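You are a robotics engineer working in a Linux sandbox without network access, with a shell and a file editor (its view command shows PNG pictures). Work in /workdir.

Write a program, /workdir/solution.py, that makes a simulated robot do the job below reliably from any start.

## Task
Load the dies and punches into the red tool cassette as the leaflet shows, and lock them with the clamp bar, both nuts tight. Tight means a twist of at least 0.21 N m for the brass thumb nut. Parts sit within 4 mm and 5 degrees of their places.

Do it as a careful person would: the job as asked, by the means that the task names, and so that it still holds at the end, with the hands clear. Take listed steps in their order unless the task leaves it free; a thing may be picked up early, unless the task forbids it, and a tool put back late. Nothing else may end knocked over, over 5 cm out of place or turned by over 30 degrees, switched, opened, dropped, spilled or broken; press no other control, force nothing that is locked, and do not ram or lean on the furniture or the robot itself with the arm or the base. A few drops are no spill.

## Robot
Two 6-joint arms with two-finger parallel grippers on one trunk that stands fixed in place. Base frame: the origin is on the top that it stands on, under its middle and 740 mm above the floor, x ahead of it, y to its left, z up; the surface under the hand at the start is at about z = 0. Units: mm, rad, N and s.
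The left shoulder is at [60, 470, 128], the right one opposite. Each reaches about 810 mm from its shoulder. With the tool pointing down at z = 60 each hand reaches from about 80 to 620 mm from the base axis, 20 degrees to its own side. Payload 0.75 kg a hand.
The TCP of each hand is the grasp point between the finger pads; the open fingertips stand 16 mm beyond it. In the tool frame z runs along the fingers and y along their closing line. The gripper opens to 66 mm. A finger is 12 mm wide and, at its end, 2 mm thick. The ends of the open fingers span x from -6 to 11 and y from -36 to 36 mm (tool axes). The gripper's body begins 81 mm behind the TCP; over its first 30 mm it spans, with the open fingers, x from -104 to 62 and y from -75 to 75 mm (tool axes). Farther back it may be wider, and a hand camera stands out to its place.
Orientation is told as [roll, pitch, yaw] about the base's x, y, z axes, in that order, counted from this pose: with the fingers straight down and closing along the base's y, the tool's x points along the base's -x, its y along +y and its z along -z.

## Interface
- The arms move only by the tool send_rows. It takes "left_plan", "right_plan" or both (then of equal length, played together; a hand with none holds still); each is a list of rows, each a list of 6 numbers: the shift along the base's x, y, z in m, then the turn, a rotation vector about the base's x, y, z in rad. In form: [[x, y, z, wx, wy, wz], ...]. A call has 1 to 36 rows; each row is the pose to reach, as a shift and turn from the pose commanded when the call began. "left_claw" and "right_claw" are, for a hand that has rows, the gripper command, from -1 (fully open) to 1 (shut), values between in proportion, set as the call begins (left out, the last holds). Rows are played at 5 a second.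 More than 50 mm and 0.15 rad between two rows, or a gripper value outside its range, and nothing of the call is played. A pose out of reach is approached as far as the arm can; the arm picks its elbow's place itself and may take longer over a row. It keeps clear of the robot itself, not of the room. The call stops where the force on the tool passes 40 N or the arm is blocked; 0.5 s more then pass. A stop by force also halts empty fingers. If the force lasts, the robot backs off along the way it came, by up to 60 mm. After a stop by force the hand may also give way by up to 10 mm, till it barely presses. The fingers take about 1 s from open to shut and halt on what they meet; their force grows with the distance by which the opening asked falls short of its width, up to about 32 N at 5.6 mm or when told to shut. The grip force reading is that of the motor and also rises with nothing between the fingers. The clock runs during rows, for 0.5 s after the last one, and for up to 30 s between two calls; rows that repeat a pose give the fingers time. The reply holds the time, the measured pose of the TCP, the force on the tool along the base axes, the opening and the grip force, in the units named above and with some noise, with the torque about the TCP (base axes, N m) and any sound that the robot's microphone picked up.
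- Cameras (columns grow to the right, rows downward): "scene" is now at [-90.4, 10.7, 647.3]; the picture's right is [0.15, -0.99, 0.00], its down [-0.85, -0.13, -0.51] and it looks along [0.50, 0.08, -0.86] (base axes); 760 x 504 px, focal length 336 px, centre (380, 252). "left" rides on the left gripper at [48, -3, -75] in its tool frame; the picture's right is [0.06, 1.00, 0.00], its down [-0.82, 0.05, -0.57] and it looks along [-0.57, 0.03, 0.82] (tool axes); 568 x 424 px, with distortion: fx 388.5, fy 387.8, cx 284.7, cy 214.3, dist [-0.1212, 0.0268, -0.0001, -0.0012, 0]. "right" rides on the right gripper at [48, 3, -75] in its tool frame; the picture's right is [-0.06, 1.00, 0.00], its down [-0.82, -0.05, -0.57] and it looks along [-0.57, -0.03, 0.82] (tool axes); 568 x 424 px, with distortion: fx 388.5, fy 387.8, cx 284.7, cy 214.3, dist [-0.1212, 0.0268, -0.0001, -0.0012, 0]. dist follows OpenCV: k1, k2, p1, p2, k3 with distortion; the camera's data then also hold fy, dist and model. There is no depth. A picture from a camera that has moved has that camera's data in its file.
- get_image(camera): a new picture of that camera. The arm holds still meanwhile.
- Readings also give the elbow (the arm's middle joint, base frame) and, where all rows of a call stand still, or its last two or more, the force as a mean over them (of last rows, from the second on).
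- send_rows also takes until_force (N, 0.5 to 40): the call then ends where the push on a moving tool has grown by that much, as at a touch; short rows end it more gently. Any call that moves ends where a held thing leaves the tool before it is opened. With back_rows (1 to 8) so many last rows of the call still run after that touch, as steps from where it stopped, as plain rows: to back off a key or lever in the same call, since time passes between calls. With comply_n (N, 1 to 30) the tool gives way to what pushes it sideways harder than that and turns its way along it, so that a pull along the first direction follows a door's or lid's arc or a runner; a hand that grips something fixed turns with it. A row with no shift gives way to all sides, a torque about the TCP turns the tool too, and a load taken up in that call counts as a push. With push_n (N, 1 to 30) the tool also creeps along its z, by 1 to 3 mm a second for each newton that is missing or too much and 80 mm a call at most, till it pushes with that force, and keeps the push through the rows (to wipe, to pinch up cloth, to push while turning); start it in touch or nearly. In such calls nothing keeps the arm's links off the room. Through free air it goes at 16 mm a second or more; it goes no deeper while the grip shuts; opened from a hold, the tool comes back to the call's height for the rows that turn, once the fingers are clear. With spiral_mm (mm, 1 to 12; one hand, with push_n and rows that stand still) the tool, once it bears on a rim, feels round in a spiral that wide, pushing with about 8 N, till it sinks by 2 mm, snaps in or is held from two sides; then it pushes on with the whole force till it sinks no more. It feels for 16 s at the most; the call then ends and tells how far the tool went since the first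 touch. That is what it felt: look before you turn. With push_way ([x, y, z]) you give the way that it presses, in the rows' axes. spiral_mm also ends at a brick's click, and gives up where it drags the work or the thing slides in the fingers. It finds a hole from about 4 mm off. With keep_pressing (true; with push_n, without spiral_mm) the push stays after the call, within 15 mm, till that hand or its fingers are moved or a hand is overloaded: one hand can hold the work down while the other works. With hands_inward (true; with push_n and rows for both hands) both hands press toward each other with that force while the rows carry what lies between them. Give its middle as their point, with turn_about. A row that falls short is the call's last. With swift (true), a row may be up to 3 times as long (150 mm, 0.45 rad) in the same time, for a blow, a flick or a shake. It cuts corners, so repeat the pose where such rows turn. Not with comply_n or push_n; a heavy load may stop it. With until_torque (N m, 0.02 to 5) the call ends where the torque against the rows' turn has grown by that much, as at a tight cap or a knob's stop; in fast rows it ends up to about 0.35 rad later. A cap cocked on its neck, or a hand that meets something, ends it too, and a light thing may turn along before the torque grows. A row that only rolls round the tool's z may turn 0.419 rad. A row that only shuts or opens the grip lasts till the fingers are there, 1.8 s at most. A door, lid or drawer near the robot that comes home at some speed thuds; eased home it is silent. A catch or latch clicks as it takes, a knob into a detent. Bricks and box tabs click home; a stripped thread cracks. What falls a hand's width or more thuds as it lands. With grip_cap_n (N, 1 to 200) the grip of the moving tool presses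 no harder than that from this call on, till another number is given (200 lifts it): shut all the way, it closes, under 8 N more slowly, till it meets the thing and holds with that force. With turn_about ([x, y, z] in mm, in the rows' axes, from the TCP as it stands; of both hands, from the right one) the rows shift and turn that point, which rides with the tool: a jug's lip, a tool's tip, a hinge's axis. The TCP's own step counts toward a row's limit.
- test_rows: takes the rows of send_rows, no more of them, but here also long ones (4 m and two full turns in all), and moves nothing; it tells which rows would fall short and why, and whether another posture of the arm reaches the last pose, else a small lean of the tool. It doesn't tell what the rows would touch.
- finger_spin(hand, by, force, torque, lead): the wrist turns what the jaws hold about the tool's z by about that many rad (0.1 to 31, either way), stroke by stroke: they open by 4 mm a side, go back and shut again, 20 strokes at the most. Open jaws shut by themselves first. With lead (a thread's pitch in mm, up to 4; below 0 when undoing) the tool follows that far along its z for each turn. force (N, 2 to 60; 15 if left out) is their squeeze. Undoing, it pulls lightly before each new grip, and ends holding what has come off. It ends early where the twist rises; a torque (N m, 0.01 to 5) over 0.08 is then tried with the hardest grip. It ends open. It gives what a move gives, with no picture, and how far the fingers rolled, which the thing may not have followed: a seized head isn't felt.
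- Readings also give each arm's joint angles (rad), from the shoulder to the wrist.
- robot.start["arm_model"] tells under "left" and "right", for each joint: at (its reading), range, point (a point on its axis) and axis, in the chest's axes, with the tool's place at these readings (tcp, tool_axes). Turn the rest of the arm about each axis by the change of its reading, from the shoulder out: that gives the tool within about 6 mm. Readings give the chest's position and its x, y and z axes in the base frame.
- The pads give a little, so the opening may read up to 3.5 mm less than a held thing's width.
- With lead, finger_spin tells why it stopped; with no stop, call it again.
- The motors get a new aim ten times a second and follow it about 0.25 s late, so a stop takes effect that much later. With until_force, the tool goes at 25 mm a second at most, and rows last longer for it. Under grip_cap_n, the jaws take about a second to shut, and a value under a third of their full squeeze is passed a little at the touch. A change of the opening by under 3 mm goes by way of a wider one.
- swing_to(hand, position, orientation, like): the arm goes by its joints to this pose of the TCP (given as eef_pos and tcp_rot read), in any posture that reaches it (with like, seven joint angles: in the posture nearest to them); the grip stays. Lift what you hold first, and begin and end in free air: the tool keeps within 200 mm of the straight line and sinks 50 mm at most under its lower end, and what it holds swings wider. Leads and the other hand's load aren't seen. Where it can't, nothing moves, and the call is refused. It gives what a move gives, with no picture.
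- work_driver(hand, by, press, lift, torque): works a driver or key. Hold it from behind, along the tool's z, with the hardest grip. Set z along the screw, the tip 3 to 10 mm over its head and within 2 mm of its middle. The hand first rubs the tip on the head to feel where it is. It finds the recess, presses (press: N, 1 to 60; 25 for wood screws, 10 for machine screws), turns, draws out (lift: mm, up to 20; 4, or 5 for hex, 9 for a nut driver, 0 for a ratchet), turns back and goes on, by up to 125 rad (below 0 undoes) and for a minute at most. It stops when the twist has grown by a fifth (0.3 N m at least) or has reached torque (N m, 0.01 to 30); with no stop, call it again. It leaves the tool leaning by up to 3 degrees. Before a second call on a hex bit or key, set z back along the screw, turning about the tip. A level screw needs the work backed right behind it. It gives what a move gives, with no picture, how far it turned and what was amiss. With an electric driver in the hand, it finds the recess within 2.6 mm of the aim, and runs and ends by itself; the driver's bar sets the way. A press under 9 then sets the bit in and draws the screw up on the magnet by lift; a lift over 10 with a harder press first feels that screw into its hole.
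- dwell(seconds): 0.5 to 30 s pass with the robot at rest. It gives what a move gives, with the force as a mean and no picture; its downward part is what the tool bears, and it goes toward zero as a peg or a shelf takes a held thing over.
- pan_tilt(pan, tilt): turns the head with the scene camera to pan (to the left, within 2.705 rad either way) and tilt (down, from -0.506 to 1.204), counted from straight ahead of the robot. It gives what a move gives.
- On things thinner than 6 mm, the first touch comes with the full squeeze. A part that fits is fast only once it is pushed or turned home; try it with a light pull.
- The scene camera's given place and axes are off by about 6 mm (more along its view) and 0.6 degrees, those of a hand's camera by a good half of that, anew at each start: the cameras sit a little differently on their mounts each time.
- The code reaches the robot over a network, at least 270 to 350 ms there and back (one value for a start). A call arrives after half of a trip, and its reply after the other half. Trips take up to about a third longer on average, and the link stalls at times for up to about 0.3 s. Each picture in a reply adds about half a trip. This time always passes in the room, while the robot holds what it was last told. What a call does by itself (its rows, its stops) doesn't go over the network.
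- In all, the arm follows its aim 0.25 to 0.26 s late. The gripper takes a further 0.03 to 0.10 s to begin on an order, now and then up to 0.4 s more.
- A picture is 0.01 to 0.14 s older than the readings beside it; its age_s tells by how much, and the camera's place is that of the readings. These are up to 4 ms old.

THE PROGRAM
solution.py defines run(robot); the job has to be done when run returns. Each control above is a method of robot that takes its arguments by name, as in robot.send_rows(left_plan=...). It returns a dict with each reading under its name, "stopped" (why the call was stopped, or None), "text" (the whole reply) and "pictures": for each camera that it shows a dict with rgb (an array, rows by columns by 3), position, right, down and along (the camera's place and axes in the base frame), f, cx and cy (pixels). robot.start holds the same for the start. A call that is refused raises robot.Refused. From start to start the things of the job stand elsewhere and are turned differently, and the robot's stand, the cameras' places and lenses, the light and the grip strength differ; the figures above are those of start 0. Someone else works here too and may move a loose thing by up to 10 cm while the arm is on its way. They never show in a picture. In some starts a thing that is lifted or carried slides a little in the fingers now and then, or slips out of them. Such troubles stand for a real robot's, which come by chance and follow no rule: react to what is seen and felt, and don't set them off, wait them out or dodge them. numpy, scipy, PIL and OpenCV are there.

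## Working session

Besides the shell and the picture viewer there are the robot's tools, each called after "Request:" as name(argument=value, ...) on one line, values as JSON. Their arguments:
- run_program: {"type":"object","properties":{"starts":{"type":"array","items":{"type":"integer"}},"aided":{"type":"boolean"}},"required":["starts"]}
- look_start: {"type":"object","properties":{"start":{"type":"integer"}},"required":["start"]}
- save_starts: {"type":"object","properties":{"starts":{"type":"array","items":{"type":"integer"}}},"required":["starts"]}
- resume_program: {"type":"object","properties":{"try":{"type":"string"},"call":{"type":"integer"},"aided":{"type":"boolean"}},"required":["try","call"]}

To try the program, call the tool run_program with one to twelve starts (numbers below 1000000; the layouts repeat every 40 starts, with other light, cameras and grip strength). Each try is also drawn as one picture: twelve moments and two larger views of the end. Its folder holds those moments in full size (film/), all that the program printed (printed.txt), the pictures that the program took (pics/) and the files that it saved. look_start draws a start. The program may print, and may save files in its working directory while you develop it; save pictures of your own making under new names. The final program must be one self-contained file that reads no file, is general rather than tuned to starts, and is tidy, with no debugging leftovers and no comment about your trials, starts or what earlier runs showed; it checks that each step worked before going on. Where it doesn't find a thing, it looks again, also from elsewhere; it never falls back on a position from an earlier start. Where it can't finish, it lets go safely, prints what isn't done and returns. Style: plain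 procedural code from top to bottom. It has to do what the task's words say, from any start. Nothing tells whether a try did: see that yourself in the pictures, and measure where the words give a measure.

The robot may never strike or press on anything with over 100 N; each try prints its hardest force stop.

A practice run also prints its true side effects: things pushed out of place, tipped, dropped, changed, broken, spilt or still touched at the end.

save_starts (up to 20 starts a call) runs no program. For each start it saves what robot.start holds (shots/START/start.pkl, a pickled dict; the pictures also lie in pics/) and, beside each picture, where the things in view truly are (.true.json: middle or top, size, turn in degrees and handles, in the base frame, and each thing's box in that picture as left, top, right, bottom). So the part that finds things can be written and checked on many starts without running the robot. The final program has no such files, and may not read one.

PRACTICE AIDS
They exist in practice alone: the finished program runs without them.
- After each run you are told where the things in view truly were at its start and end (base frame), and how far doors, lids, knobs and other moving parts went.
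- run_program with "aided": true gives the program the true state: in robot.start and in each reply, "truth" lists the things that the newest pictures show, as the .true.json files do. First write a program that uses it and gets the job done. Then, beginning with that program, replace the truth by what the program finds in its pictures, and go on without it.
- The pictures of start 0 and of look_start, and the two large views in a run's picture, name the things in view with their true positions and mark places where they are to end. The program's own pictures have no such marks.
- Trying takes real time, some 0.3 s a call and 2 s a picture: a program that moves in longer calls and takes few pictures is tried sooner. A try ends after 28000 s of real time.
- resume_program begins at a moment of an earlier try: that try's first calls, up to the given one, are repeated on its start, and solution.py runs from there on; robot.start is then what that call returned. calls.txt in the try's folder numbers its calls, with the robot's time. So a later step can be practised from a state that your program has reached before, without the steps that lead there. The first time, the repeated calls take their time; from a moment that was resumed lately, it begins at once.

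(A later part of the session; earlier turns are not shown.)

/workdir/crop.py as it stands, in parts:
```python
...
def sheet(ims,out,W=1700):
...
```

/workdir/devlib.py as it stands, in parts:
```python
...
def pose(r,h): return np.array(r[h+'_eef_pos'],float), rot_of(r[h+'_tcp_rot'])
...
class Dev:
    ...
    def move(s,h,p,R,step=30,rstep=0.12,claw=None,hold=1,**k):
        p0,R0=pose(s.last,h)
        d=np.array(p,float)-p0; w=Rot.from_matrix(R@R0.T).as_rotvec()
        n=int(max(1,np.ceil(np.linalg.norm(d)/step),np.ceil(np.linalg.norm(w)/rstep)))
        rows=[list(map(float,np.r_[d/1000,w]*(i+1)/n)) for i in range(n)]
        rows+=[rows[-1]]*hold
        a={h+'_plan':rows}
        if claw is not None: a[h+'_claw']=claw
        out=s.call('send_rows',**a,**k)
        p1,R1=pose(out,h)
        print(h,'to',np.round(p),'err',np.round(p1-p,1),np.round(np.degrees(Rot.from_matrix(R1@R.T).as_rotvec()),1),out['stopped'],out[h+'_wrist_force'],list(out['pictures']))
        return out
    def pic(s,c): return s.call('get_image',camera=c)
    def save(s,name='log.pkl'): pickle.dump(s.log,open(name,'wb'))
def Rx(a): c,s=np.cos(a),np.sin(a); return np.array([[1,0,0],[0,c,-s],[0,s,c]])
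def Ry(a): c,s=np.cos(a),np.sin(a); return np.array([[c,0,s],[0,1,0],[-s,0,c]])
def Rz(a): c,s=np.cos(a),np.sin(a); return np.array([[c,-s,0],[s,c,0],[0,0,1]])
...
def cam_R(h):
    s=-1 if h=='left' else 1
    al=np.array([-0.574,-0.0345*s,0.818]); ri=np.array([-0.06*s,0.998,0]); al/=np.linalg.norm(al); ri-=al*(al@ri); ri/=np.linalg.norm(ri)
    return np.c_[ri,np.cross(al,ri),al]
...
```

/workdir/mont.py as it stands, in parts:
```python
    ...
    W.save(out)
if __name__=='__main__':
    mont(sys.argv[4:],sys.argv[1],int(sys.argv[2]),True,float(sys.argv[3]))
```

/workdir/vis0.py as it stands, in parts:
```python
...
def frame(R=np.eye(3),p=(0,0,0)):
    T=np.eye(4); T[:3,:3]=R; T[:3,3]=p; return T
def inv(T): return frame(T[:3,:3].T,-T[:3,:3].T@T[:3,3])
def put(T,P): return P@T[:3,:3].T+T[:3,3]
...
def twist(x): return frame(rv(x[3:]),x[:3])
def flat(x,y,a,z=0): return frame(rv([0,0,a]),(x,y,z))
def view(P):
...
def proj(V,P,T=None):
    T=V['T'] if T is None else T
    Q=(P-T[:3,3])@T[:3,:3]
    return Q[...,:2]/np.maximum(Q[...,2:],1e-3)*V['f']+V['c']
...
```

```bash
cd /workdir; cat > geo.py <<'E'
import numpy as np, cv2, pickle
from vis0 import *
from scipy.ndimage import map_coordinates
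G0=dict(cL=280,cW=122,cH=25,sY=31.3,sL=142,sW=15.5,sWi=14,sD=15,stY=117.5,colR=12,colH=7.5,stR=4,stH=32,tipR=3,
 stripeA=52.5,stripeB=58,stripeL=120,scX=53,scY=133,scR=4,
 rL=178,rW=143,rH=20,pX=45,pY=45,pL=55,pW=15.5,rsX=64,rsY=81,
 tW=6.5,tH=14,tC=1,fW=18,fH=21.5,bW=13,dH=59,dC=2,vW=6,vD=6,dB0=38,dB1=46,
 p1=45,p2=54,pw=7,p3=73,pH=80.5,ptop=0.7,pB0=36,pB1=44,e0=58,e1=70,eL=12,
 gap=0,bL=270,bWd=35,bH=8,bhY=117.5,bhR=4.7,hL=90,hW=14,hH=94,hT=14,poY=34,poR=5,nR=14.7,nH=17,nB=5,nh=5,nbR=9)
def loop(P): P=np.array(P,float); return np.stack([P,np.roll(P,-1,0)],1)
def rect(x0,x1,y0,y1,z): return loop([(x0,y0,z),(x1,y0,z),(x1,y1,z),(x0,y1,z)])
def circ(x,y,z,r,n=24): a=np.arange(n)*2*np.pi/n; r=r/np.cos(np.pi/n)**.66; return loop(np.c_[x+r*np.cos(a),y+r*np.sin(a),np.full(n,z)])
def boxv(x0,x1,y0,y1,z0,z1): return np.array([(x,y,z) for x in (x0,x1) for y in (y0,y1) for z in (z0,z1)],float)
def boxe(x0,x1,y0,y1,z0,z1,bottom=True):
    return np.concatenate([rect(x0,x1,y0,y1,z1)]+[rect(x0,x1,y0,y1,z0)]*bottom+[np.array([[(x,y,z0),(x,y,z1)] for x in (x0,x1) for y in (y0,y1)],float)])
def cylv(x,y,z0,z1,r): return np.concatenate([circ(x,y,z,r*.97,12)[:,0] for z in (z0,z1)])
def sides(x,y,z0,z1,r,eye):
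    d=np.array([eye[0]-x,eye[1]-y]); n=np.linalg.norm(d); d/=n; c=min(r/n,1); s=np.sqrt(1-c*c); e=np.array([-d[1],d[0]])
    return np.array([[(*(np.array([x,y])+r*(c*d+k*s*e)),z) for z in (z0,z1)] for k in (-1,1)])
def prism(prof,x0,x1): return np.array([(x,y,z) for x in (x0,x1) for y,z in prof],float)
def mirror(half): return list(half)+[(-y,z) for y,z in half[::-1] if y>0]
def shape(kind,g,eye):
    g=type('g',(),g)
    if kind=='cass':
        H=g.cH; E=[boxe(-g.cW/2,g.cW/2,-g.cL/2,g.cL/2,0,H),rect(-g.stripeB,-g.stripeA,-g.stripeL,g.stripeL,H)]
        S=[boxv(-g.cW/2,g.cW/2,-g.cL/2,g.cL/2,0,H)]
        for k in (-1,1):
            E+=[rect(k*g.sY-g.sW/2,k*g.sY+g.sW/2,-g.sL/2,g.sL/2,H),circ(0,k*g.stY,H+g.colH,g.colR),sides(0,k*g.stY,H,H+g.colH,g.colR,eye),sides(0,k*g.stY,H+g.colH,H+g.stH-1,g.stR,eye),circ(0,k*g.stY,H+g.stH,g.tipR,12)]
            E+=[circ(j*g.scX,k*g.scY,H+.3,g.scR,12) for j in (-1,1)]
            S+=[cylv(0,k*g.stY,H,H+g.colH,g.colR),cylv(0,k*g.stY,H,H+g.stH-1,g.stR)]
    elif kind=='rack':
        H=g.rH; E=[boxe(-g.rW/2,g.rW/2,-g.rL/2,g.rL/2,0,H)]; S=[boxv(-g.rW/2,g.rW/2,-g.rL/2,g.rL/2,0,H)]
        for j in (-1,1):
            for k in (-1,1): E+=[rect(j*g.pX-g.pW/2,j*g.pX+g.pW/2,k*g.pY-g.pL/2,k*g.pY+g.pL/2,H),circ(j*g.rsX,k*g.rsY,H+.3,g.scR,12)]
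    elif kind=='bar':
        E=[boxe(-g.bL/2,g.bL/2,-g.bWd/2,g.bWd/2,0,g.bH),boxe(-g.hL/2,g.hL/2,-g.hW/2,g.hW/2,g.hH-g.hT,g.hH)]
        S=[boxv(-g.bL/2,g.bL/2,-g.bWd/2,g.bWd/2,0,g.bH),boxv(-g.hL/2,g.hL/2,-g.hW/2,g.hW/2,g.hH-g.hT,g.hH)]
        for k in (-1,1):
            E+=[circ(k*g.bhY,0,g.bH,g.bhR,12),sides(k*g.poY,0,g.bH,g.hH-g.hT,g.poR,eye)]; S+=[cylv(k*g.poY,0,g.bH,g.hH-g.hT,g.poR)]
    elif kind=='nut':
        E=[circ(0,0,g.nH,g.nR),circ(0,0,g.nB,g.nR),circ(0,0,g.nH,g.nh,12),sides(0,0,g.nB,g.nH,g.nR,eye),sides(0,0,0,g.nB,g.nbR,eye),circ(0,0,0,g.nbR)]; S=[cylv(0,0,g.nB,g.nH,g.nR),cylv(0,0,0,g.nB,g.nbR)]
    else:
        L=float(kind[1:])/2-g.gap/2
        tang=[(g.tW-g.tC,0),(g.tW,g.tC),(g.tW,g.tH)]; fl=[(g.fW,g.tH),(g.fW,g.fH)]
        S=[prism(mirror(tang),-L,L),prism(mirror(fl),-L,L)]
        if kind[0]=='d':
            body=[(g.bW,g.fH),(g.bW,g.dH-g.dC),(g.bW-g.dC,g.dH),(g.vW,g.dH),(0,g.dH-g.vD)]; b=(g.dB0,g.dB1)
            S+=[prism([(k*y,z) for y,z in body+[(0,g.fH)]],-L,L) for k in (-1,1)]+[boxv(-L,L,-5,5,5,g.dH-g.vD)]
        else:
            body=[(g.bW,g.fH),(g.bW,g.p1),(g.pw,g.p2),(g.pw,g.p3),(g.ptop,g.pH)]; b=(g.pB0,g.pB1)
            S+=[prism(mirror(body[:3]),-L,L),prism(mirror(body[2:]),-L,L),boxv(-L,L,-5,5,5,70)]
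        pr=mirror(tang+fl+body); A=np.array([(-L,y,z) for y,z in pr]); B=A*[-1,1,1]; Bl=B
        if kind[0]=='e':
            B[B[:,2]>g.p2+5,0]+=g.eL
            h=[(L,y,z) for y,z in tang+fl+body[:3]]+[(L,g.pw,g.e0),(L+g.eL,g.pw,g.e1),(L+g.eL,g.pw,g.p3),(L+g.eL,g.ptop,g.pH)]
            Bl=np.array(h+[(x,-y,z) for x,y,z in h[::-1]]); S+=[np.array([(x,k*y,z) for x,y,z in h[-4:]+[(L-5,g.pw,g.e0),(L-5,g.ptop,g.pH),(L-5,g.pw,g.p3)] for k in (-1,1)])]
        E=[loop(A),loop(Bl),np.stack([A,B],1)]+[np.array([[(-L,k*g.bW,z),(L,k*g.bW,z)] for k in (-1,1) for z in b])]
    return np.concatenate(E),S
def planes(v): return np.unique(np.round(ConvexHull(v).equations,5),axis=0)
def hidden(P,eye,PL,shrink=0.25):
    out=np.zeros(len(P),bool)
    for pl in PL:
        a=P@pl[:,:3].T+pl[:,3]+shrink; b=pl[:,:3]@eye+pl[:,3]+shrink
        with np.errstate(divide='ignore',invalid='ignore'): t=a/(a-b)
        ent=np.where(a>0,np.where(b>0,9,t),0).max(1); ex=np.where((a<=0)&(b>0),t,1).min(1)
        out|=ent<ex
    return out
def profiles(V,uv,n,R,step=0.5):
    s=np.arange(-R-1,R+1.01,step); t=np.c_[-n[:,1],n[:,0]]
    acc=0
    for k in (-1.2,0,1.2):
        X=(uv[:,None]+s[None,:,None]*n[:,None]+k*t[:,None]).astype(np.float32)
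        acc=acc+cv2.remap(V['g'],X[...,0],X[...,1],cv2.INTER_CUBIC,borderMode=cv2.BORDER_REPLICATE)/3
    d=np.linalg.norm(acc[:,2:]-acc[:,:-2],axis=2)/(2*step)
    return s[1:-1],d
def peaks(V,uv,n,R,K=4):
    s,d=profiles(V,uv,n,R); a,b,c=d[:,:-2],d[:,1:-1],d[:,2:]
    pk=np.where((b>a)&(b>=c),b,0); off=s[1:-1]+(s[1]-s[0])*0.5*(a-c)/np.minimum(a-2*b+c,-1e-6)
    i=np.argsort(-pk,1)[:,:K]; r=np.arange(len(uv))[:,None]
    return np.clip(off[r,i],-R-1,R+1),pk[r,i]
E
cat > ba0.py <<'E'
from geo import *
from devlib import *
import sys
from scipy.optimize import least_squares
from scipy.sparse import lil_matrix
np.set_printoptions(precision=2,suppress=True,linewidth=160)
L=pickle.load(open('runs/006_start0/log.pkl','rb'))
Vs=[]
for i,(n,k,o) in enumerate(L):
    if 'clock' in o: last=o
    if n in('get_image','start'):
        for c,P in o['pictures'].items():
            if c=='scene': continue
            V=view(P); V['cam']=c; V['rd']=last; V['i']=i; V['T0']=V['T'].copy(); V['g']=255*(np.clip(V['img'],1,255)/255)**0.7; Vs.append(V)
for c in ('left','right'):
    mx=np.percentile([V['img'].max(2) for V in Vs if V['cam']==c],92,axis=0)
    m=cv2.morphologyEx((mx<62).astype(np.uint8),cv2.MORPH_OPEN,np.ones((5,5)))
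    m=cv2.morphologyEx(m,cv2.MORPH_CLOSE,np.ones((31,31))); m=cv2.dilate(m,np.ones((11,11)))
    for V in Vs:
        if V['cam']==c: V['ok']=cv2.erode((V['ok']&(m==0)).astype(np.uint8),np.ones((5,5)))>0
def part(c,yaw,tilt=0,h=59,dx=0):
    R=Rz(np.radians(yaw))@Rx(np.radians(tilt)); return frame(R,np.array(c)-R@[dx,0,h/2])
Rr=Rz(np.radians(-63))@Ry(np.pi/2)
O=[['cass',flat(289.7,31,0)],['rack',flat(303,327,0)],['rack',flat(298,-265,0)],['bar',flat(409,67,np.radians(-80))],['nut',flat(452,264,0)],['nut',flat(333,-139,0)],
 ['d20',frame(Rr,np.array([323,212,10])-Rr@[0,0,29.5])],['d30',part([145,205,29.5],171)],['d40',part([211,476,17],12,98)],['d50',part([345,485,17],-14,98)],
 ['p25',part([127,-145,40],12,0,80)],['p35',part([452,-343,40],-121,0,80)],['e40',part([423,-149,40],-160,0,80,6)],['e40',part([469,-227,40],-63,0,80,6)]]
g=dict(G0)
def samples(V,g,O,sp=4):
    eye=V['T'][:3,3]; PL=[]; out=[]
    sh=[shape(k,g,put(inv(T),eye)) for k,T in O]
    for (E,S),(k,T) in zip(sh,O): PL+=[planes(put(T,s)) for s in S]
    for oi,((E,S),(k,T)) in enumerate(zip(sh,O)):
        W=put(T,E); z=((W-eye)@V['T'][:3,2]).min(1); U=proj(V,W); ln=np.linalg.norm(U[:,1]-U[:,0],axis=1)
        n=np.where((z>20)&(ln>1.5),np.clip(np.round(ln/sp),1,100),0).astype(int)
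        e=np.repeat(np.arange(len(E)),n)
        if not len(e): continue
        t=np.concatenate([(np.arange(m)+.5)/m for m in n if m]); P=W[e,0]+t[:,None]*(W[e,1]-W[e,0]); uv=proj(V,P)
        d=(U[e,1]-U[e,0])/ln[e,None]; nn=np.c_[-d[:,1],d[:,0]]
        ok=(uv[:,0]>0)&(uv[:,0]<619)&(uv[:,1]>0)&(uv[:,1]<459); ij=np.clip(uv.round().astype(int),0,[619,459]); ok&=V['ok'][ij[:,1],ij[:,0]]
        ok[ok]=~hidden(P[ok],eye,PL)
        if ok.sum()>5: out.append(dict(o=oi,e=e[ok],t=t[ok],uv=uv[ok],n=nn[ok],P=P[ok]))
    return out
def draw(V,g,O,s=1):
    im=cv2.resize(np.clip(V['g'],0,255).astype(np.uint8),None,fx=s,fy=s,interpolation=cv2.INTER_CUBIC)
    for S in samples(V,g,O):
        for u in S['uv']: im[int(round((u[1]+.5)*s-.5)),int(round((u[0]+.5)*s-.5))]=(0,255,0)
    return im
def coarse(V,R=36):
    S=samples(V,g,O); uv=np.concatenate([s['uv'] for s in S]); n=np.concatenate([s['n'] for s in S]); P=np.concatenate([s['P'] for s in S])
    b=cv2.GaussianBlur(V['g'],(0,0),1.2); gx=cv2.Sobel(b,cv2.CV_32F,1,0)/8; gy=cv2.Sobel(b,cv2.CV_32F,0,1)/8
    maps=[]
    for a in np.arange(8)*np.pi/8:
        al=np.linalg.norm(gx*np.cos(a)+gy*np.sin(a),axis=2); ac=np.linalg.norm(-gx*np.sin(a)+gy*np.cos(a),axis=2)
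        r=np.maximum(al-1.5*ac,0); r=r/(r+3)*V['ok']; maps.append(cv2.GaussianBlur(cv2.dilate(r.astype(np.float32),np.ones((3,3))),(0,0),1))
    maps=np.array(maps); k=np.round(np.arctan2(n[:,1],n[:,0])/(np.pi/8)).astype(int)%8
    best=(-1,)
    for roll in np.radians([-3,-1.5,0,1.5,3]):
      for dz in (-8,0,8):
        for a in np.arange(-R,R+1,3)/388:
            for c in np.arange(-R,R+1,3)/388:
                T=V['T']@twist([0,0,dz,a,c,roll]); ij=np.clip(proj(V,P[::2],T).round().astype(int),0,[619,459])
                sc=maps[k[::2],ij[:,1],ij[:,0]].mean()
                if sc>best[0]: best=(sc,T,(a,c,roll,dz))
    V['T']=best[1]; return best[0],np.degrees(best[2][:3]),best[2][3]
if __name__=='__main__':
    for V in Vs: print(V['i'],coarse(V))
    pickle.dump([V['T'] for V in Vs],open('ba_T.pkl','wb'))
    from PIL import Image
    from crop import sheet
    sheet([Image.fromarray(draw(Vs[i],g,O)) for i in (2,5,8,10,14,16,23,26,32)],'pics/a.png',1860)
E
time python3 ba0.py
```

```text
0 (np.float32(0.59677845), array([ 1.33, -1.77,  1.5 ]), -8)
0 (np.float32(0.64092547), array([0.89, 2.66, 3.  ]), 0)
3 (np.float32(0.58853203), array([3.1 , 0.89, 3.  ]), 0)
5 (np.float32(0.51954836), array([ 4.43, -1.77,  3.  ]), 0)
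7 (np.float32(0.53746957), array([2.66, 0.  , 3.  ]), 0)
9 (np.float32(0.47764394), array([0.  , 2.66, 1.5 ]), 0)
12 (np.float32(0.55588776), array([ 4.87, -0.89,  1.5 ]), -8)
14 (np.float32(0.4478227), array([ 0.89, -0.44,  3.  ]), 0)
16 (np.float32(0.6825617), array([0.44, 3.1 , 1.5 ]), -8)
18 (np.float32(0.61336654), array([-1.33,  1.33,  1.5 ]), -8)
21 (np.float32(0.70711976), array([2.22, 1.33, 3.  ]), 0)
23 (np.float32(0.7516006), array([0.44, 2.66, 1.5 ]), -8)
25 (np.float32(0.6377413), array([2.22, 0.  , 3.  ]), 0)
27 (np.float32(0.5880181), array([2.22, 0.44, 3.  ]), 0)
29 (np.float32(0.54035586), array([ 0.89, -0.89,  3.  ]), 0)
31 (np.float32(0.7092417), array([3.1, 0. , 3. ]), 0)
34 (np.float32(0.72841334), array([2.22, 1.33, 1.5 ]), -8)
36 (np.float32(0.74639297), array([2.66, 0.89, 3.  ]), -8)
38 (np.float32(0.646325), array([3.1, 0. , 3. ]), -8)
40 (np.float32(0.71521664), array([ 2.66, -0.44,  3.  ]), -8)
42 (np.float32(0.75165004), array([1.77, 0.  , 0.  ]), -8)
45 (np.float32(0.6336212), array([2.66, 1.33, 3.  ]), 0)
47 (np.float32(0.5432009), array([ 1.33, -0.89,  3.  ]), 0)
49 (np.float32(0.5685234), array([ 2.22, -1.33,  3.  ]), -8)
51 (np.float32(0.51380587), array([ 2.66, -0.44,  3.  ]), -8)
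55 (np.float32(0.6061739), array([ 3.99, -1.77,  1.5 ]), 0)
57 (np.float32(0.6131754), array([2.66, 0.89, 1.5 ]), 0)
59 (np.float32(0.5740856), array([ 1.33, -3.54,  3.  ]), -8)
61 (np.float32(0.6546734), array([-0.44, -1.33,  3.  ]), -8)
64 (np.float32(0.48262382), array([ 2.22, -2.22,  3.  ]), -8)
66 (np.float32(0.54255664), array([ 3.1 , -0.89,  1.5 ]), 0)
68 (np.float32(0.54292357), array([1.33, 1.33, 0.  ]), 8)
71 (np.float32(0.66625977), array([ 2.66, -0.89,  1.5 ]), 0)
73 (np.float32(0.5606986), array([ 3.1 , -1.77,  1.5 ]), 8)
75 (np.float32(0.59261847), array([ 1.77, -0.89,  1.5 ]), 0)
real	0m42.139s
user	0m41.816s
sys	0m0.702s
```

View /workdir/pics/a.png

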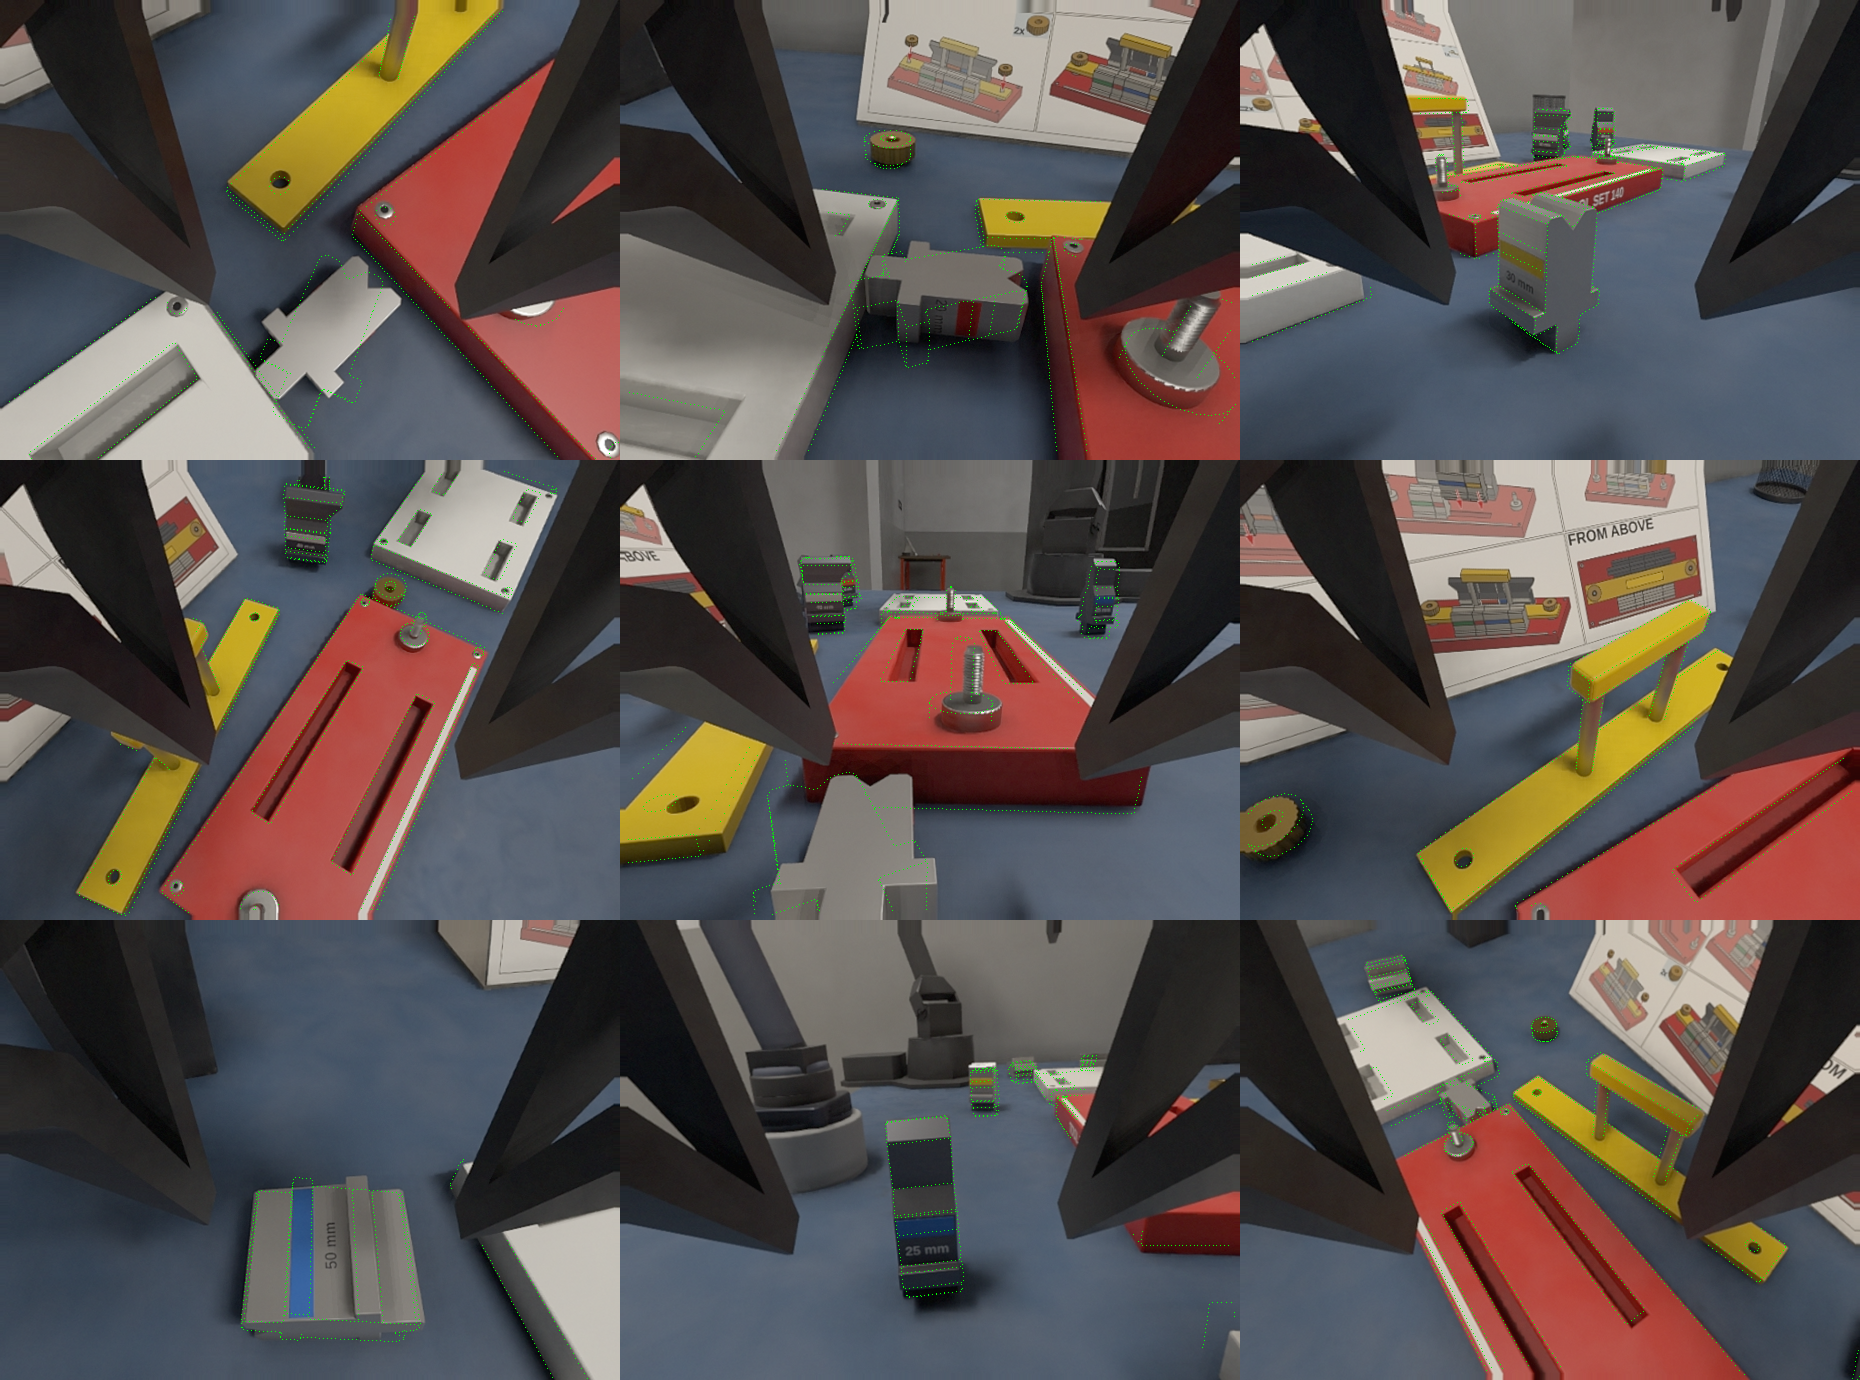

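```bash
cd /workdir; sed -i 's/Rr=Rz(np.radians(-63))/Rr=Rz(np.radians(-86))/; s/12,98)/12,-98)/; s/-14,98)/-14,-98)/; s/np.radians(\[-3,-1.5,0,1.5,3\])/np.radians([0,1.5,3,4.5])/' ba0.py; sed -i 's/stH=32/stH=28/' geo.py; python3 ba0.py >/dev/null
cat > ba1.py <<'E'
from ba0 import *
for V,T in zip(Vs,pickle.load(open('ba_T.pkl','rb'))): V['T']=T
keys=[k for k in g if k not in ('sWi','sD')]
gs={k:2. for k in keys}; gs.update(bL=0.01,gap=.3,ptop=.3,tC=.3)
O0=[T.copy() for k,T in O]
USE={}
def step(R,sig,free_g=True):
    nv=len(Vs); no=len(O); N=6*nv+6*no+len(keys); H=np.zeros((N,N)); b=np.zeros(N); st=[]
    for vi,V in enumerate(Vs):
        eye=V['T'][:3,3]; cnt=0; ss=0; tot=0
        for S in samples(V,g,O):
            k,T=O[S['o']]; P=S['P']; n=S['n']
            off,pk=peaks(V,S['uv'],n,R); w=pk/(pk+3)*np.exp(-off**2/(2*sig*sig))*(pk>1); W=w.sum(1); r=(w*off).sum(1)/np.maximum(W,1e-9); wt=W/(W+0.1)*np.minimum(pk.max(1)/6,1)
            Q=(P-eye)@V['T'][:3,:3]; D=np.c_[n,-(n*Q[:,:2]).sum(1)/Q[:,2]]*V['f']/Q[:,2:]@V['T'][:3,:3].T
            Jc=-np.c_[D,np.cross(P-eye,D)]; Jo=np.c_[D,np.cross(P-T[:3,3],D)]
            e0=put(inv(T),eye); E=shape(k,g,e0)[0]
            if k not in USE: USE[k]=[j for j,a in enumerate(keys) if np.abs(shape(k,{**g,a:g[a]+.01},e0)[0]-E).max()>1e-6]
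            Jg=[]
            for j in USE[k]:
                dE=(shape(k,{**g,keys[j]:g[keys[j]]+.01},e0)[0]-E)/.01; dP=dE[S['e'],0]*(1-S['t'][:,None])+dE[S['e'],1]*S['t'][:,None]
                Jg.append((dP@T[:3,:3].T*D).sum(1))
            J=np.c_[Jc,Jo,np.array(Jg).T]; ix=np.r_[6*vi+np.arange(6),6*nv+6*S['o']+np.arange(6),6*nv+6*no+np.array(USE[k])]
            wt=wt/(sig*sig*4); H[np.ix_(ix,ix)]+=J.T@(J*wt[:,None]); b[ix]+=J.T@(r*wt); cnt+=wt.sum(); ss+=(wt*r*r).sum(); tot+=len(r)/(sig*sig*4)
        st.append((np.sqrt(ss/cnt),cnt/tot))
        d=np.r_[V['T0'][:3,3]-eye,Rot.from_matrix(V['T0'][:3,:3]@V['T'][:3,:3].T).as_rotvec()]; p=1/np.array([8,8,8,.06,.06,.06])**2; i=6*vi+np.arange(6); H[i,i]+=p; b[i]+=p*d
    for oi,(k,T) in enumerate(O):
        i=6*nv+6*oi+np.arange(6); s=np.array([5,5,1e-3,1e-5,1e-5,.05]) if oi<3 else np.array([.5,.5,1e-3,1e-5,1e-5,.01])
        if oi==6: s=np.array([3,3,1e-3,1e-5,1e-5,.1])
        if oi in(8,9): s=np.array([1,1,1,.02,.02,.01])
        d=np.r_[O0[oi][:3,3]-T[:3,3],Rot.from_matrix(O0[oi][:3,:3]@T[:3,:3].T).as_rotvec()]; H[i,i]+=1/s**2; b[i]+=d/s**2
    for j,a in enumerate(keys):
        i=6*nv+6*no+j; s=gs[a] if free_g else 1e-3; H[i,i]+=1/s**2; b[i]+=(G0[a]-g[a])/s**2
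    x=np.linalg.solve(H,b)*1.3
    for vi,V in enumerate(Vs): d=x[6*vi:][:6]; V['T']=frame(rv(d[3:])@V['T'][:3,:3],V['T'][:3,3]+d[:3])
    for oi in range(no): d=x[6*nv+6*oi:][:6]; T=O[oi][1]; O[oi][1]=frame(rv(d[3:])@T[:3,:3],T[:3,3]+d[:3])
    for j,a in enumerate(keys): g[a]+=x[6*nv+6*no+j]
    return np.array(st),np.sqrt(np.diag(np.linalg.inv(H)))
if __name__=='__main__':
    for R,sig,fg in [(14,6,0)]*4+[(10,4,0)]*3+[(10,4,1)]*4+[(7,2.5,1)]*6+[(5,1.5,1)]*6+[(3,.9,1)]*8+[(3,.6,1)]*6:
        st,sd=step(R,sig,fg)
    print(st.T)
    print({k:round(float(g[k]),2) for k in keys})
    for k,T in O: print(k,T[:3,3],Rot.from_matrix(T[:3,:3]).as_euler('xyz',degrees=True))
    pickle.dump(([V['T'] for V in Vs],g,O,sd),open('ba_1.pkl','wb'))
    from PIL import Image
    from crop import sheet
    sheet([Image.fromarray(draw(Vs[i],g,O)) for i in (2,5,8,14,16,23,28,31,33)],'pics/a.png',1860)
E
time python3 ba1.py 2>&1 | tail -40
```

```text
[[0.28 0.27 0.26 0.37 0.33 0.35 0.42 0.41 0.37 0.42 0.29 0.33 0.31 0.26 0.35 0.29 0.24 0.29 0.3  0.42 0.37 0.3  0.31 0.26 0.31 0.42 0.34 0.4  0.4  0.35 0.4
  0.37 0.31 0.33 0.3 ]
 [0.87 0.85 0.88 0.86 0.87 0.86 0.83 0.68 0.86 0.83 0.88 0.88 0.87 0.88 0.86 0.87 0.89 0.86 0.87 0.84 0.86 0.88 0.87 0.87 0.87 0.86 0.86 0.84 0.85 0.84 0.85
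  0.85 0.88 0.86 0.86]]
{'cL': 283.46, 'cW': 123.39, 'cH': 23.55, 'sY': 31.91, 'sL': 141.36, 'sW': 13.79, 'stY': 118.07, 'colR': 11.86, 'colH': 7.96, 'stR': 2.49, 'stH': 28.07, 'tipR': 4.01, 'stripeA': 53.99, 'stripeB': 59.15, 'stripeL': 119.84, 'scX': 52.86, 'scY': 133.04, 'scR': 2.53, 'rL': 175.74, 'rW': 143.68, 'rH': 19.31, 'pX': 44.89, 'pY': 45.04, 'pL': 55.94, 'pW': 15.15, 'rsX': 64.65, 'rsY': 81.51, 'tW': 6.45, 'tH': 13.86, 'tC': 1.42, 'fW': 17.85, 'fH': 21.8, 'bW': 12.97, 'dH': 58.82, 'dC': 1.83, 'vW': 5.96, 'vD': 6.9, 'dB0': 34.98, 'dB1': 42.88, 'p1': 43.11, 'p2': 53.74, 'pw': 6.9, 'p3': 73.65, 'pH': 80.47, 'ptop': 0.88, 'pB0': 34.53, 'pB1': 43.07, 'e0': 57.93, 'e1': 71.43, 'eL': 11.74, 'gap': 0.69, 'bL': 270.0, 'bWd': 35.12, 'bH': 7.5, 'bhY': 118.03, 'bhR': 4.7, 'hL': 88.35, 'hW': 15.33, 'hH': 91.97, 'hT': 12.68, 'poY': 34.03, 'poR': 4.91, 'nR': 14.85, 'nH': 16.66, 'nB': 5.75, 'nh': 5.06, 'nbR': 8.87}
cass [290.21  29.78   0.  ] [ 0.    0.   -0.02]
rack [300.06 329.85   0.  ] [ 0.   -0.   -0.01]
rack [ 300.1  -270.26   -0.  ] [-0.   -0.   -0.01]
bar [409.57  66.99   0.  ] [  0.     0.   -80.06]
nut [452.2  264.25   0.  ] [ 0.    0.   -0.72]
nut [ 332.86 -139.02    0.  ] [ 0.   -0.    0.19]
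d20 [321.23 241.29  10.  ] [177.52  90.    91.48]
d30 [144.54 204.14  -0.  ] [  0.     0.   170.73]
d40 [216.72 447.46  21.34] [-97.96  -0.13  12.15]
d50 [338.09 456.28  20.55] [-97.78  -0.07 -14.06]
p25 [ 126.67 -144.73   -0.  ] [-0.   -0.   11.65]
p35 [ 452.71 -342.89   -0.  ] [  -0.     -0.   -121.21]
e40 [ 428.37 -146.77    0.  ] [   0.     -0.   -160.37]
e40 [ 466.1  -221.96   -0.  ] [ -0.    -0.   -63.09]
real	2m27.422s
user	2m29.921s
sys	0m0.806s
```

View /workdir/pics/a.png

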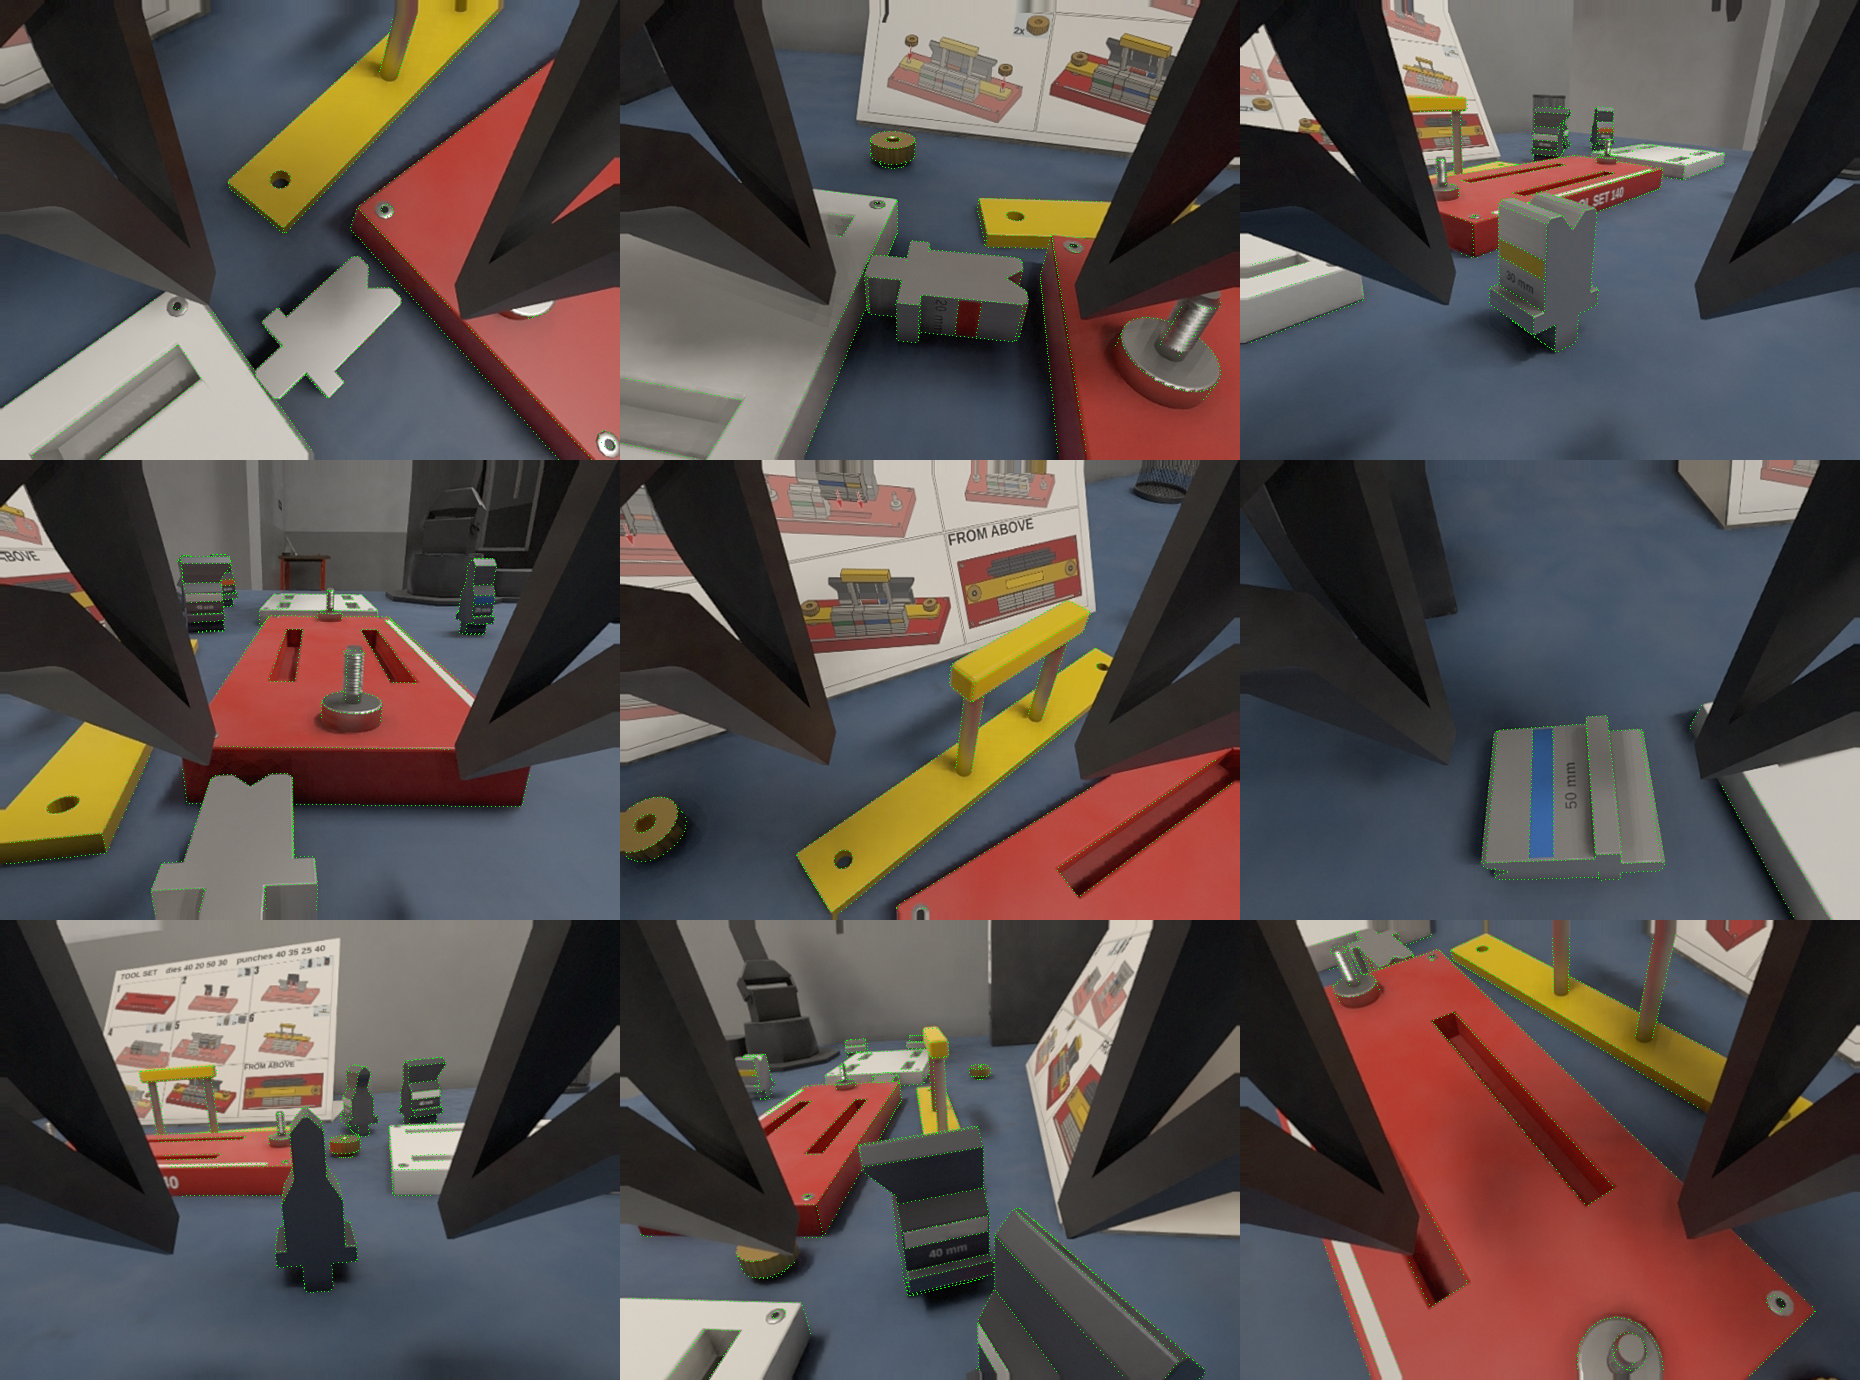

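```bash
cd /workdir
cat > arm0.py <<'E'
from ba0 import *
Ts,g,O,sd=pickle.load(open('ba_1.pkl','rb'))
F=np.diag([-1.,-1,1])
for h in ('left','right'):
    M=frame(cam_R(h)@F,CAM_P[h]); print(h)
    for V,T,s in zip(Vs,Ts,sd[:6*len(Vs)].reshape(-1,6)):
        if V['cam']!=h: continue
        p,R=pose(V['rd'],h); M0=inv(frame(R,p))@V['T0']
        A=T@inv(M0); q=ik(h,p,R); qt=ik(h,A[:3,3],A[:3,:3])
        print(V['i'],np.round(np.degrees(q)),np.round(np.degrees(qt-q),1) if qt is not None else None,np.round(A[:3,3]-p,1),np.round(M0[:3,3],1),np.round(s[:3].max(),2))
E
python3 arm0.py
```

```text
left
0 [39. -0. 89. -0. 91. 39.] [-0.4 -2.   1.3  0.5 -1.5 -3.5] [-2.2  2.4  5.4] [ 48.7  -2.3 -74.6] 0.89
3 [43. 19. 94.  1. 82.  3.] [-0.4 -1.3  0.8  0.3 -1.7 -3.6] [ 2.8 -0.2  3.6] [ 49.   -2.9 -74.3] 0.34
5 [ 52.  16. 101. -12.  73. -53.] [ 0.1 -0.  -1.1  0.5 -0.8 -3.3] [ 3.7 -8.8  4. ] [ 48.2  -4.  -74.5] 0.28
7 [ 37.  -2. 131.  16.  35. -38.] [-0.9 -1.3  0.6  0.8 -1.1 -4.3] [4.6 2.2 6.4] [ 48.8  -3.2 -74.8] 0.29
9 [ 59.   3. 124. -25.  48.  85.] [ 1.  -2.   1.6  0.4 -1.2 -2.4] [-8.2 -1.4  4.3] [ 48.4  -2.2 -74.6] 0.26
12 [ 76.   1. 114.  -5.  79. -22.] [-0.1 -0.3 -0.7  0.4 -1.4 -2.9] [ 0.9 -8.7  3.2] [ 48.2  -3.8 -74.5] 0.55
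14 [ 39. -24. 156.  50.  42. -97.] [ 1.2 -2.6  0.9 -0.7 -2.3 -0.1] [1.2 0.6 3.5] [ 48.3  -3.8 -74.8] 0.35
16 [ 99. -31. 160. -49.  36.  85.] [ 1.9 -2.4  0.5  1.9  0.3 -3.5] [-8.6  1.5  3.7] [ 48.6  -3.5 -75.4] 0.35
18 [109.  -6. 140. -41.  61. 125.] [ 2.3 -1.1  0.1  1.5 -0.3 -2.2] [-13.1   0.9   1.3] [ 48.9  -2.7 -75.4] 0.36
21 [ 59.  25.  58.   0. 108.  -1.] [-0.4 -0.8  0.3  0.5 -1.6 -3.5] [ 2.8 -2.   4.3] [ 48.6  -3.4 -74.5] 0.39
23 [67. 16. 76. -0. 90. 67.] [ 0.3 -2.   1.8  0.5 -2.  -2.8] [-4.5 -0.1  5.9] [ 48.9  -2.2 -74.5] 0.42
25 [ 47.   2.  96.   8.  76. -45.] [-0.5 -0.3 -0.5  0.6 -1.2 -3.6] [ 5.5 -3.2  5.6] [ 48.5  -4.  -74.7] 0.32
27 [52. 23. 86. -1. 86. -7.] [-0.4 -0.9  0.4  0.5 -1.6 -3.5] [ 3.2 -2.6  3.7] [ 48.6  -3.2 -74.4] 0.28
29 [ 31.   3. 132.  51.  40. -98.] [-0.8 -0.6  0.  -0.  -1.1 -3.4] [8.  3.8 3.1] [ 48.4  -4.  -74.9] 0.28
31 [ 59.  28.  80.  -4.  82. -30.] [-0.2 -0.4 -0.4  0.5 -1.3 -3.4] [ 3.5 -5.9  4.6] [ 48.1  -3.4 -74.4] 0.28
34 [48. 10. 95. -3. 67. 19.] [-0.3 -1.8  1.6  0.5 -2.  -3.6] [-0.2  1.3  5.9] [ 49.   -2.8 -74.8] 0.33
36 [48. 10. 88.  1. 73. -2.] [-0.5 -1.4  1.   0.6 -1.7 -3.6] [1.9 0.6 6.1] [ 48.7  -3.4 -74.9] 0.36
38 [ 38.  25.  87.   1.  69. -13.] [-0.5 -1.2  1.   0.5 -1.9 -3.7] [3.4 0.4 5. ] [ 48.8  -3.1 -74.7] 0.27
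40 [28. 36. 73.  0. 86. -3.] [-0.6 -1.5  1.7  0.4 -2.3 -3.7] [2.8 2.  3.4] [ 48.8  -2.7 -74.1] 0.93
42 [ 31.  13. 116. -12.  34.  30.] [-0.2 -2.   1.9  0.4 -1.9 -2.5] [-2.9  1.6  6.2] [ 48.9  -2.4 -74.9] 1.0
45 [ 28.  -2. 100.   0.  97.  -2.] [-0.9 -1.1  0.3  0.4 -1.2 -4. ] [2.9 2.3 3.3] [ 48.9  -2.8 -74.5] 0.5
47 [ 11. -12. 128.  17.  64. -87.] [-0.8 -0.3 -0.6  0.3 -0.9 -3.7] [7.6 1.8 4.5] [ 48.5  -4.1 -75.2] 0.38
49 [ -4.  -7. 127.   1.  60. -19.] [-1.4 -1.2  0.4  0.1 -1.  -4.4] [1.6 6.5 4.3] [ 48.7  -2.7 -74.6] 0.67
51 [ -4. -35. 149.   0.  65.   7.] [-2.5 -2.5  0.3  0.1  0.3 -5.7] [-1.5  5.9  5. ] [ 48.7  -2.5 -74.5] 0.63
right
0 [ 53.  25.  55.  -0. 101.  53.] [ 0.1 -1.1  1.7 -0.1 -2.9  0.9] [2.  3.2 0.1] [ 48.2   3.7 -74. ] 0.58
55 [ 79.   8.  98.  -1.  89. -10.] [ 0.8 -0.   0.   0.7 -2.6  1.6] [-5.3  9.7 -2.1] [ 47.2   2.9 -74.6] 0.44
57 [ 52. -21. 149.  46.  40. -84.] [ 1.6 -0.7  0.2  1.2 -2.2  1.7] [-0.8  6.2  3.8] [ 47.7   2.7 -73.7] 0.31
59 [102. -26. 152. -44.  37.  79.] [ 1.1 -0.  -0.6 -0.4 -1.2  2.3] [-8.2  7.   4.5] [ 47.8   3.5 -74. ] 0.34
61 [116.   3. 127. -44.  68. 126.] [ 0.5 -0.2 -0.5  0.2 -1.   1.1] [-6.5  4.5  1.2] [ 48.2   4.  -74.7] 0.36
64 [ 54.  -0. 126. -40.  29.  65.] [ 0.4 -0.5  0.3 -0.8 -1.7  2.2] [-1.8  6.6  4.1] [ 47.7   3.8 -73.8] 0.31
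66 [ 43.  42.  42.  -3. 111. -17.] [ 0.4 -0.9  1.9  0.6 -3.2  1.5] [ 0.4  7.  -2.8] [ 47.3   3.1 -74.2] 0.27
68 [ 20.  19.  94.  33.  68. -92.] [ 0.5 -0.9  1.2  1.  -2.1  0.8] [-0.3  5.   2. ] [ 47.6   2.8 -73.6] 0.27
71 [63. 28. 54.  1. 99.  3.] [ 0.3 -0.2  0.2  0.5 -2.4  1.3] [-0.6  8.7  0.7] [ 47.5   3.2 -74.2] 0.39
73 [60. 27. 79.  1. 75. -1.] [ 0.4 -0.2  0.2  0.6 -2.5  1.1] [-0.4  9.   0.1] [ 47.6   3.1 -74.1] 0.22
75 [41.  4. 94.  4. 98. 11.] [ 0.4 -0.4  0.6  0.2 -2.6  1.3] [ 2.3  5.9 -2.8] [ 47.8   3.4 -74.5] 0.46
```

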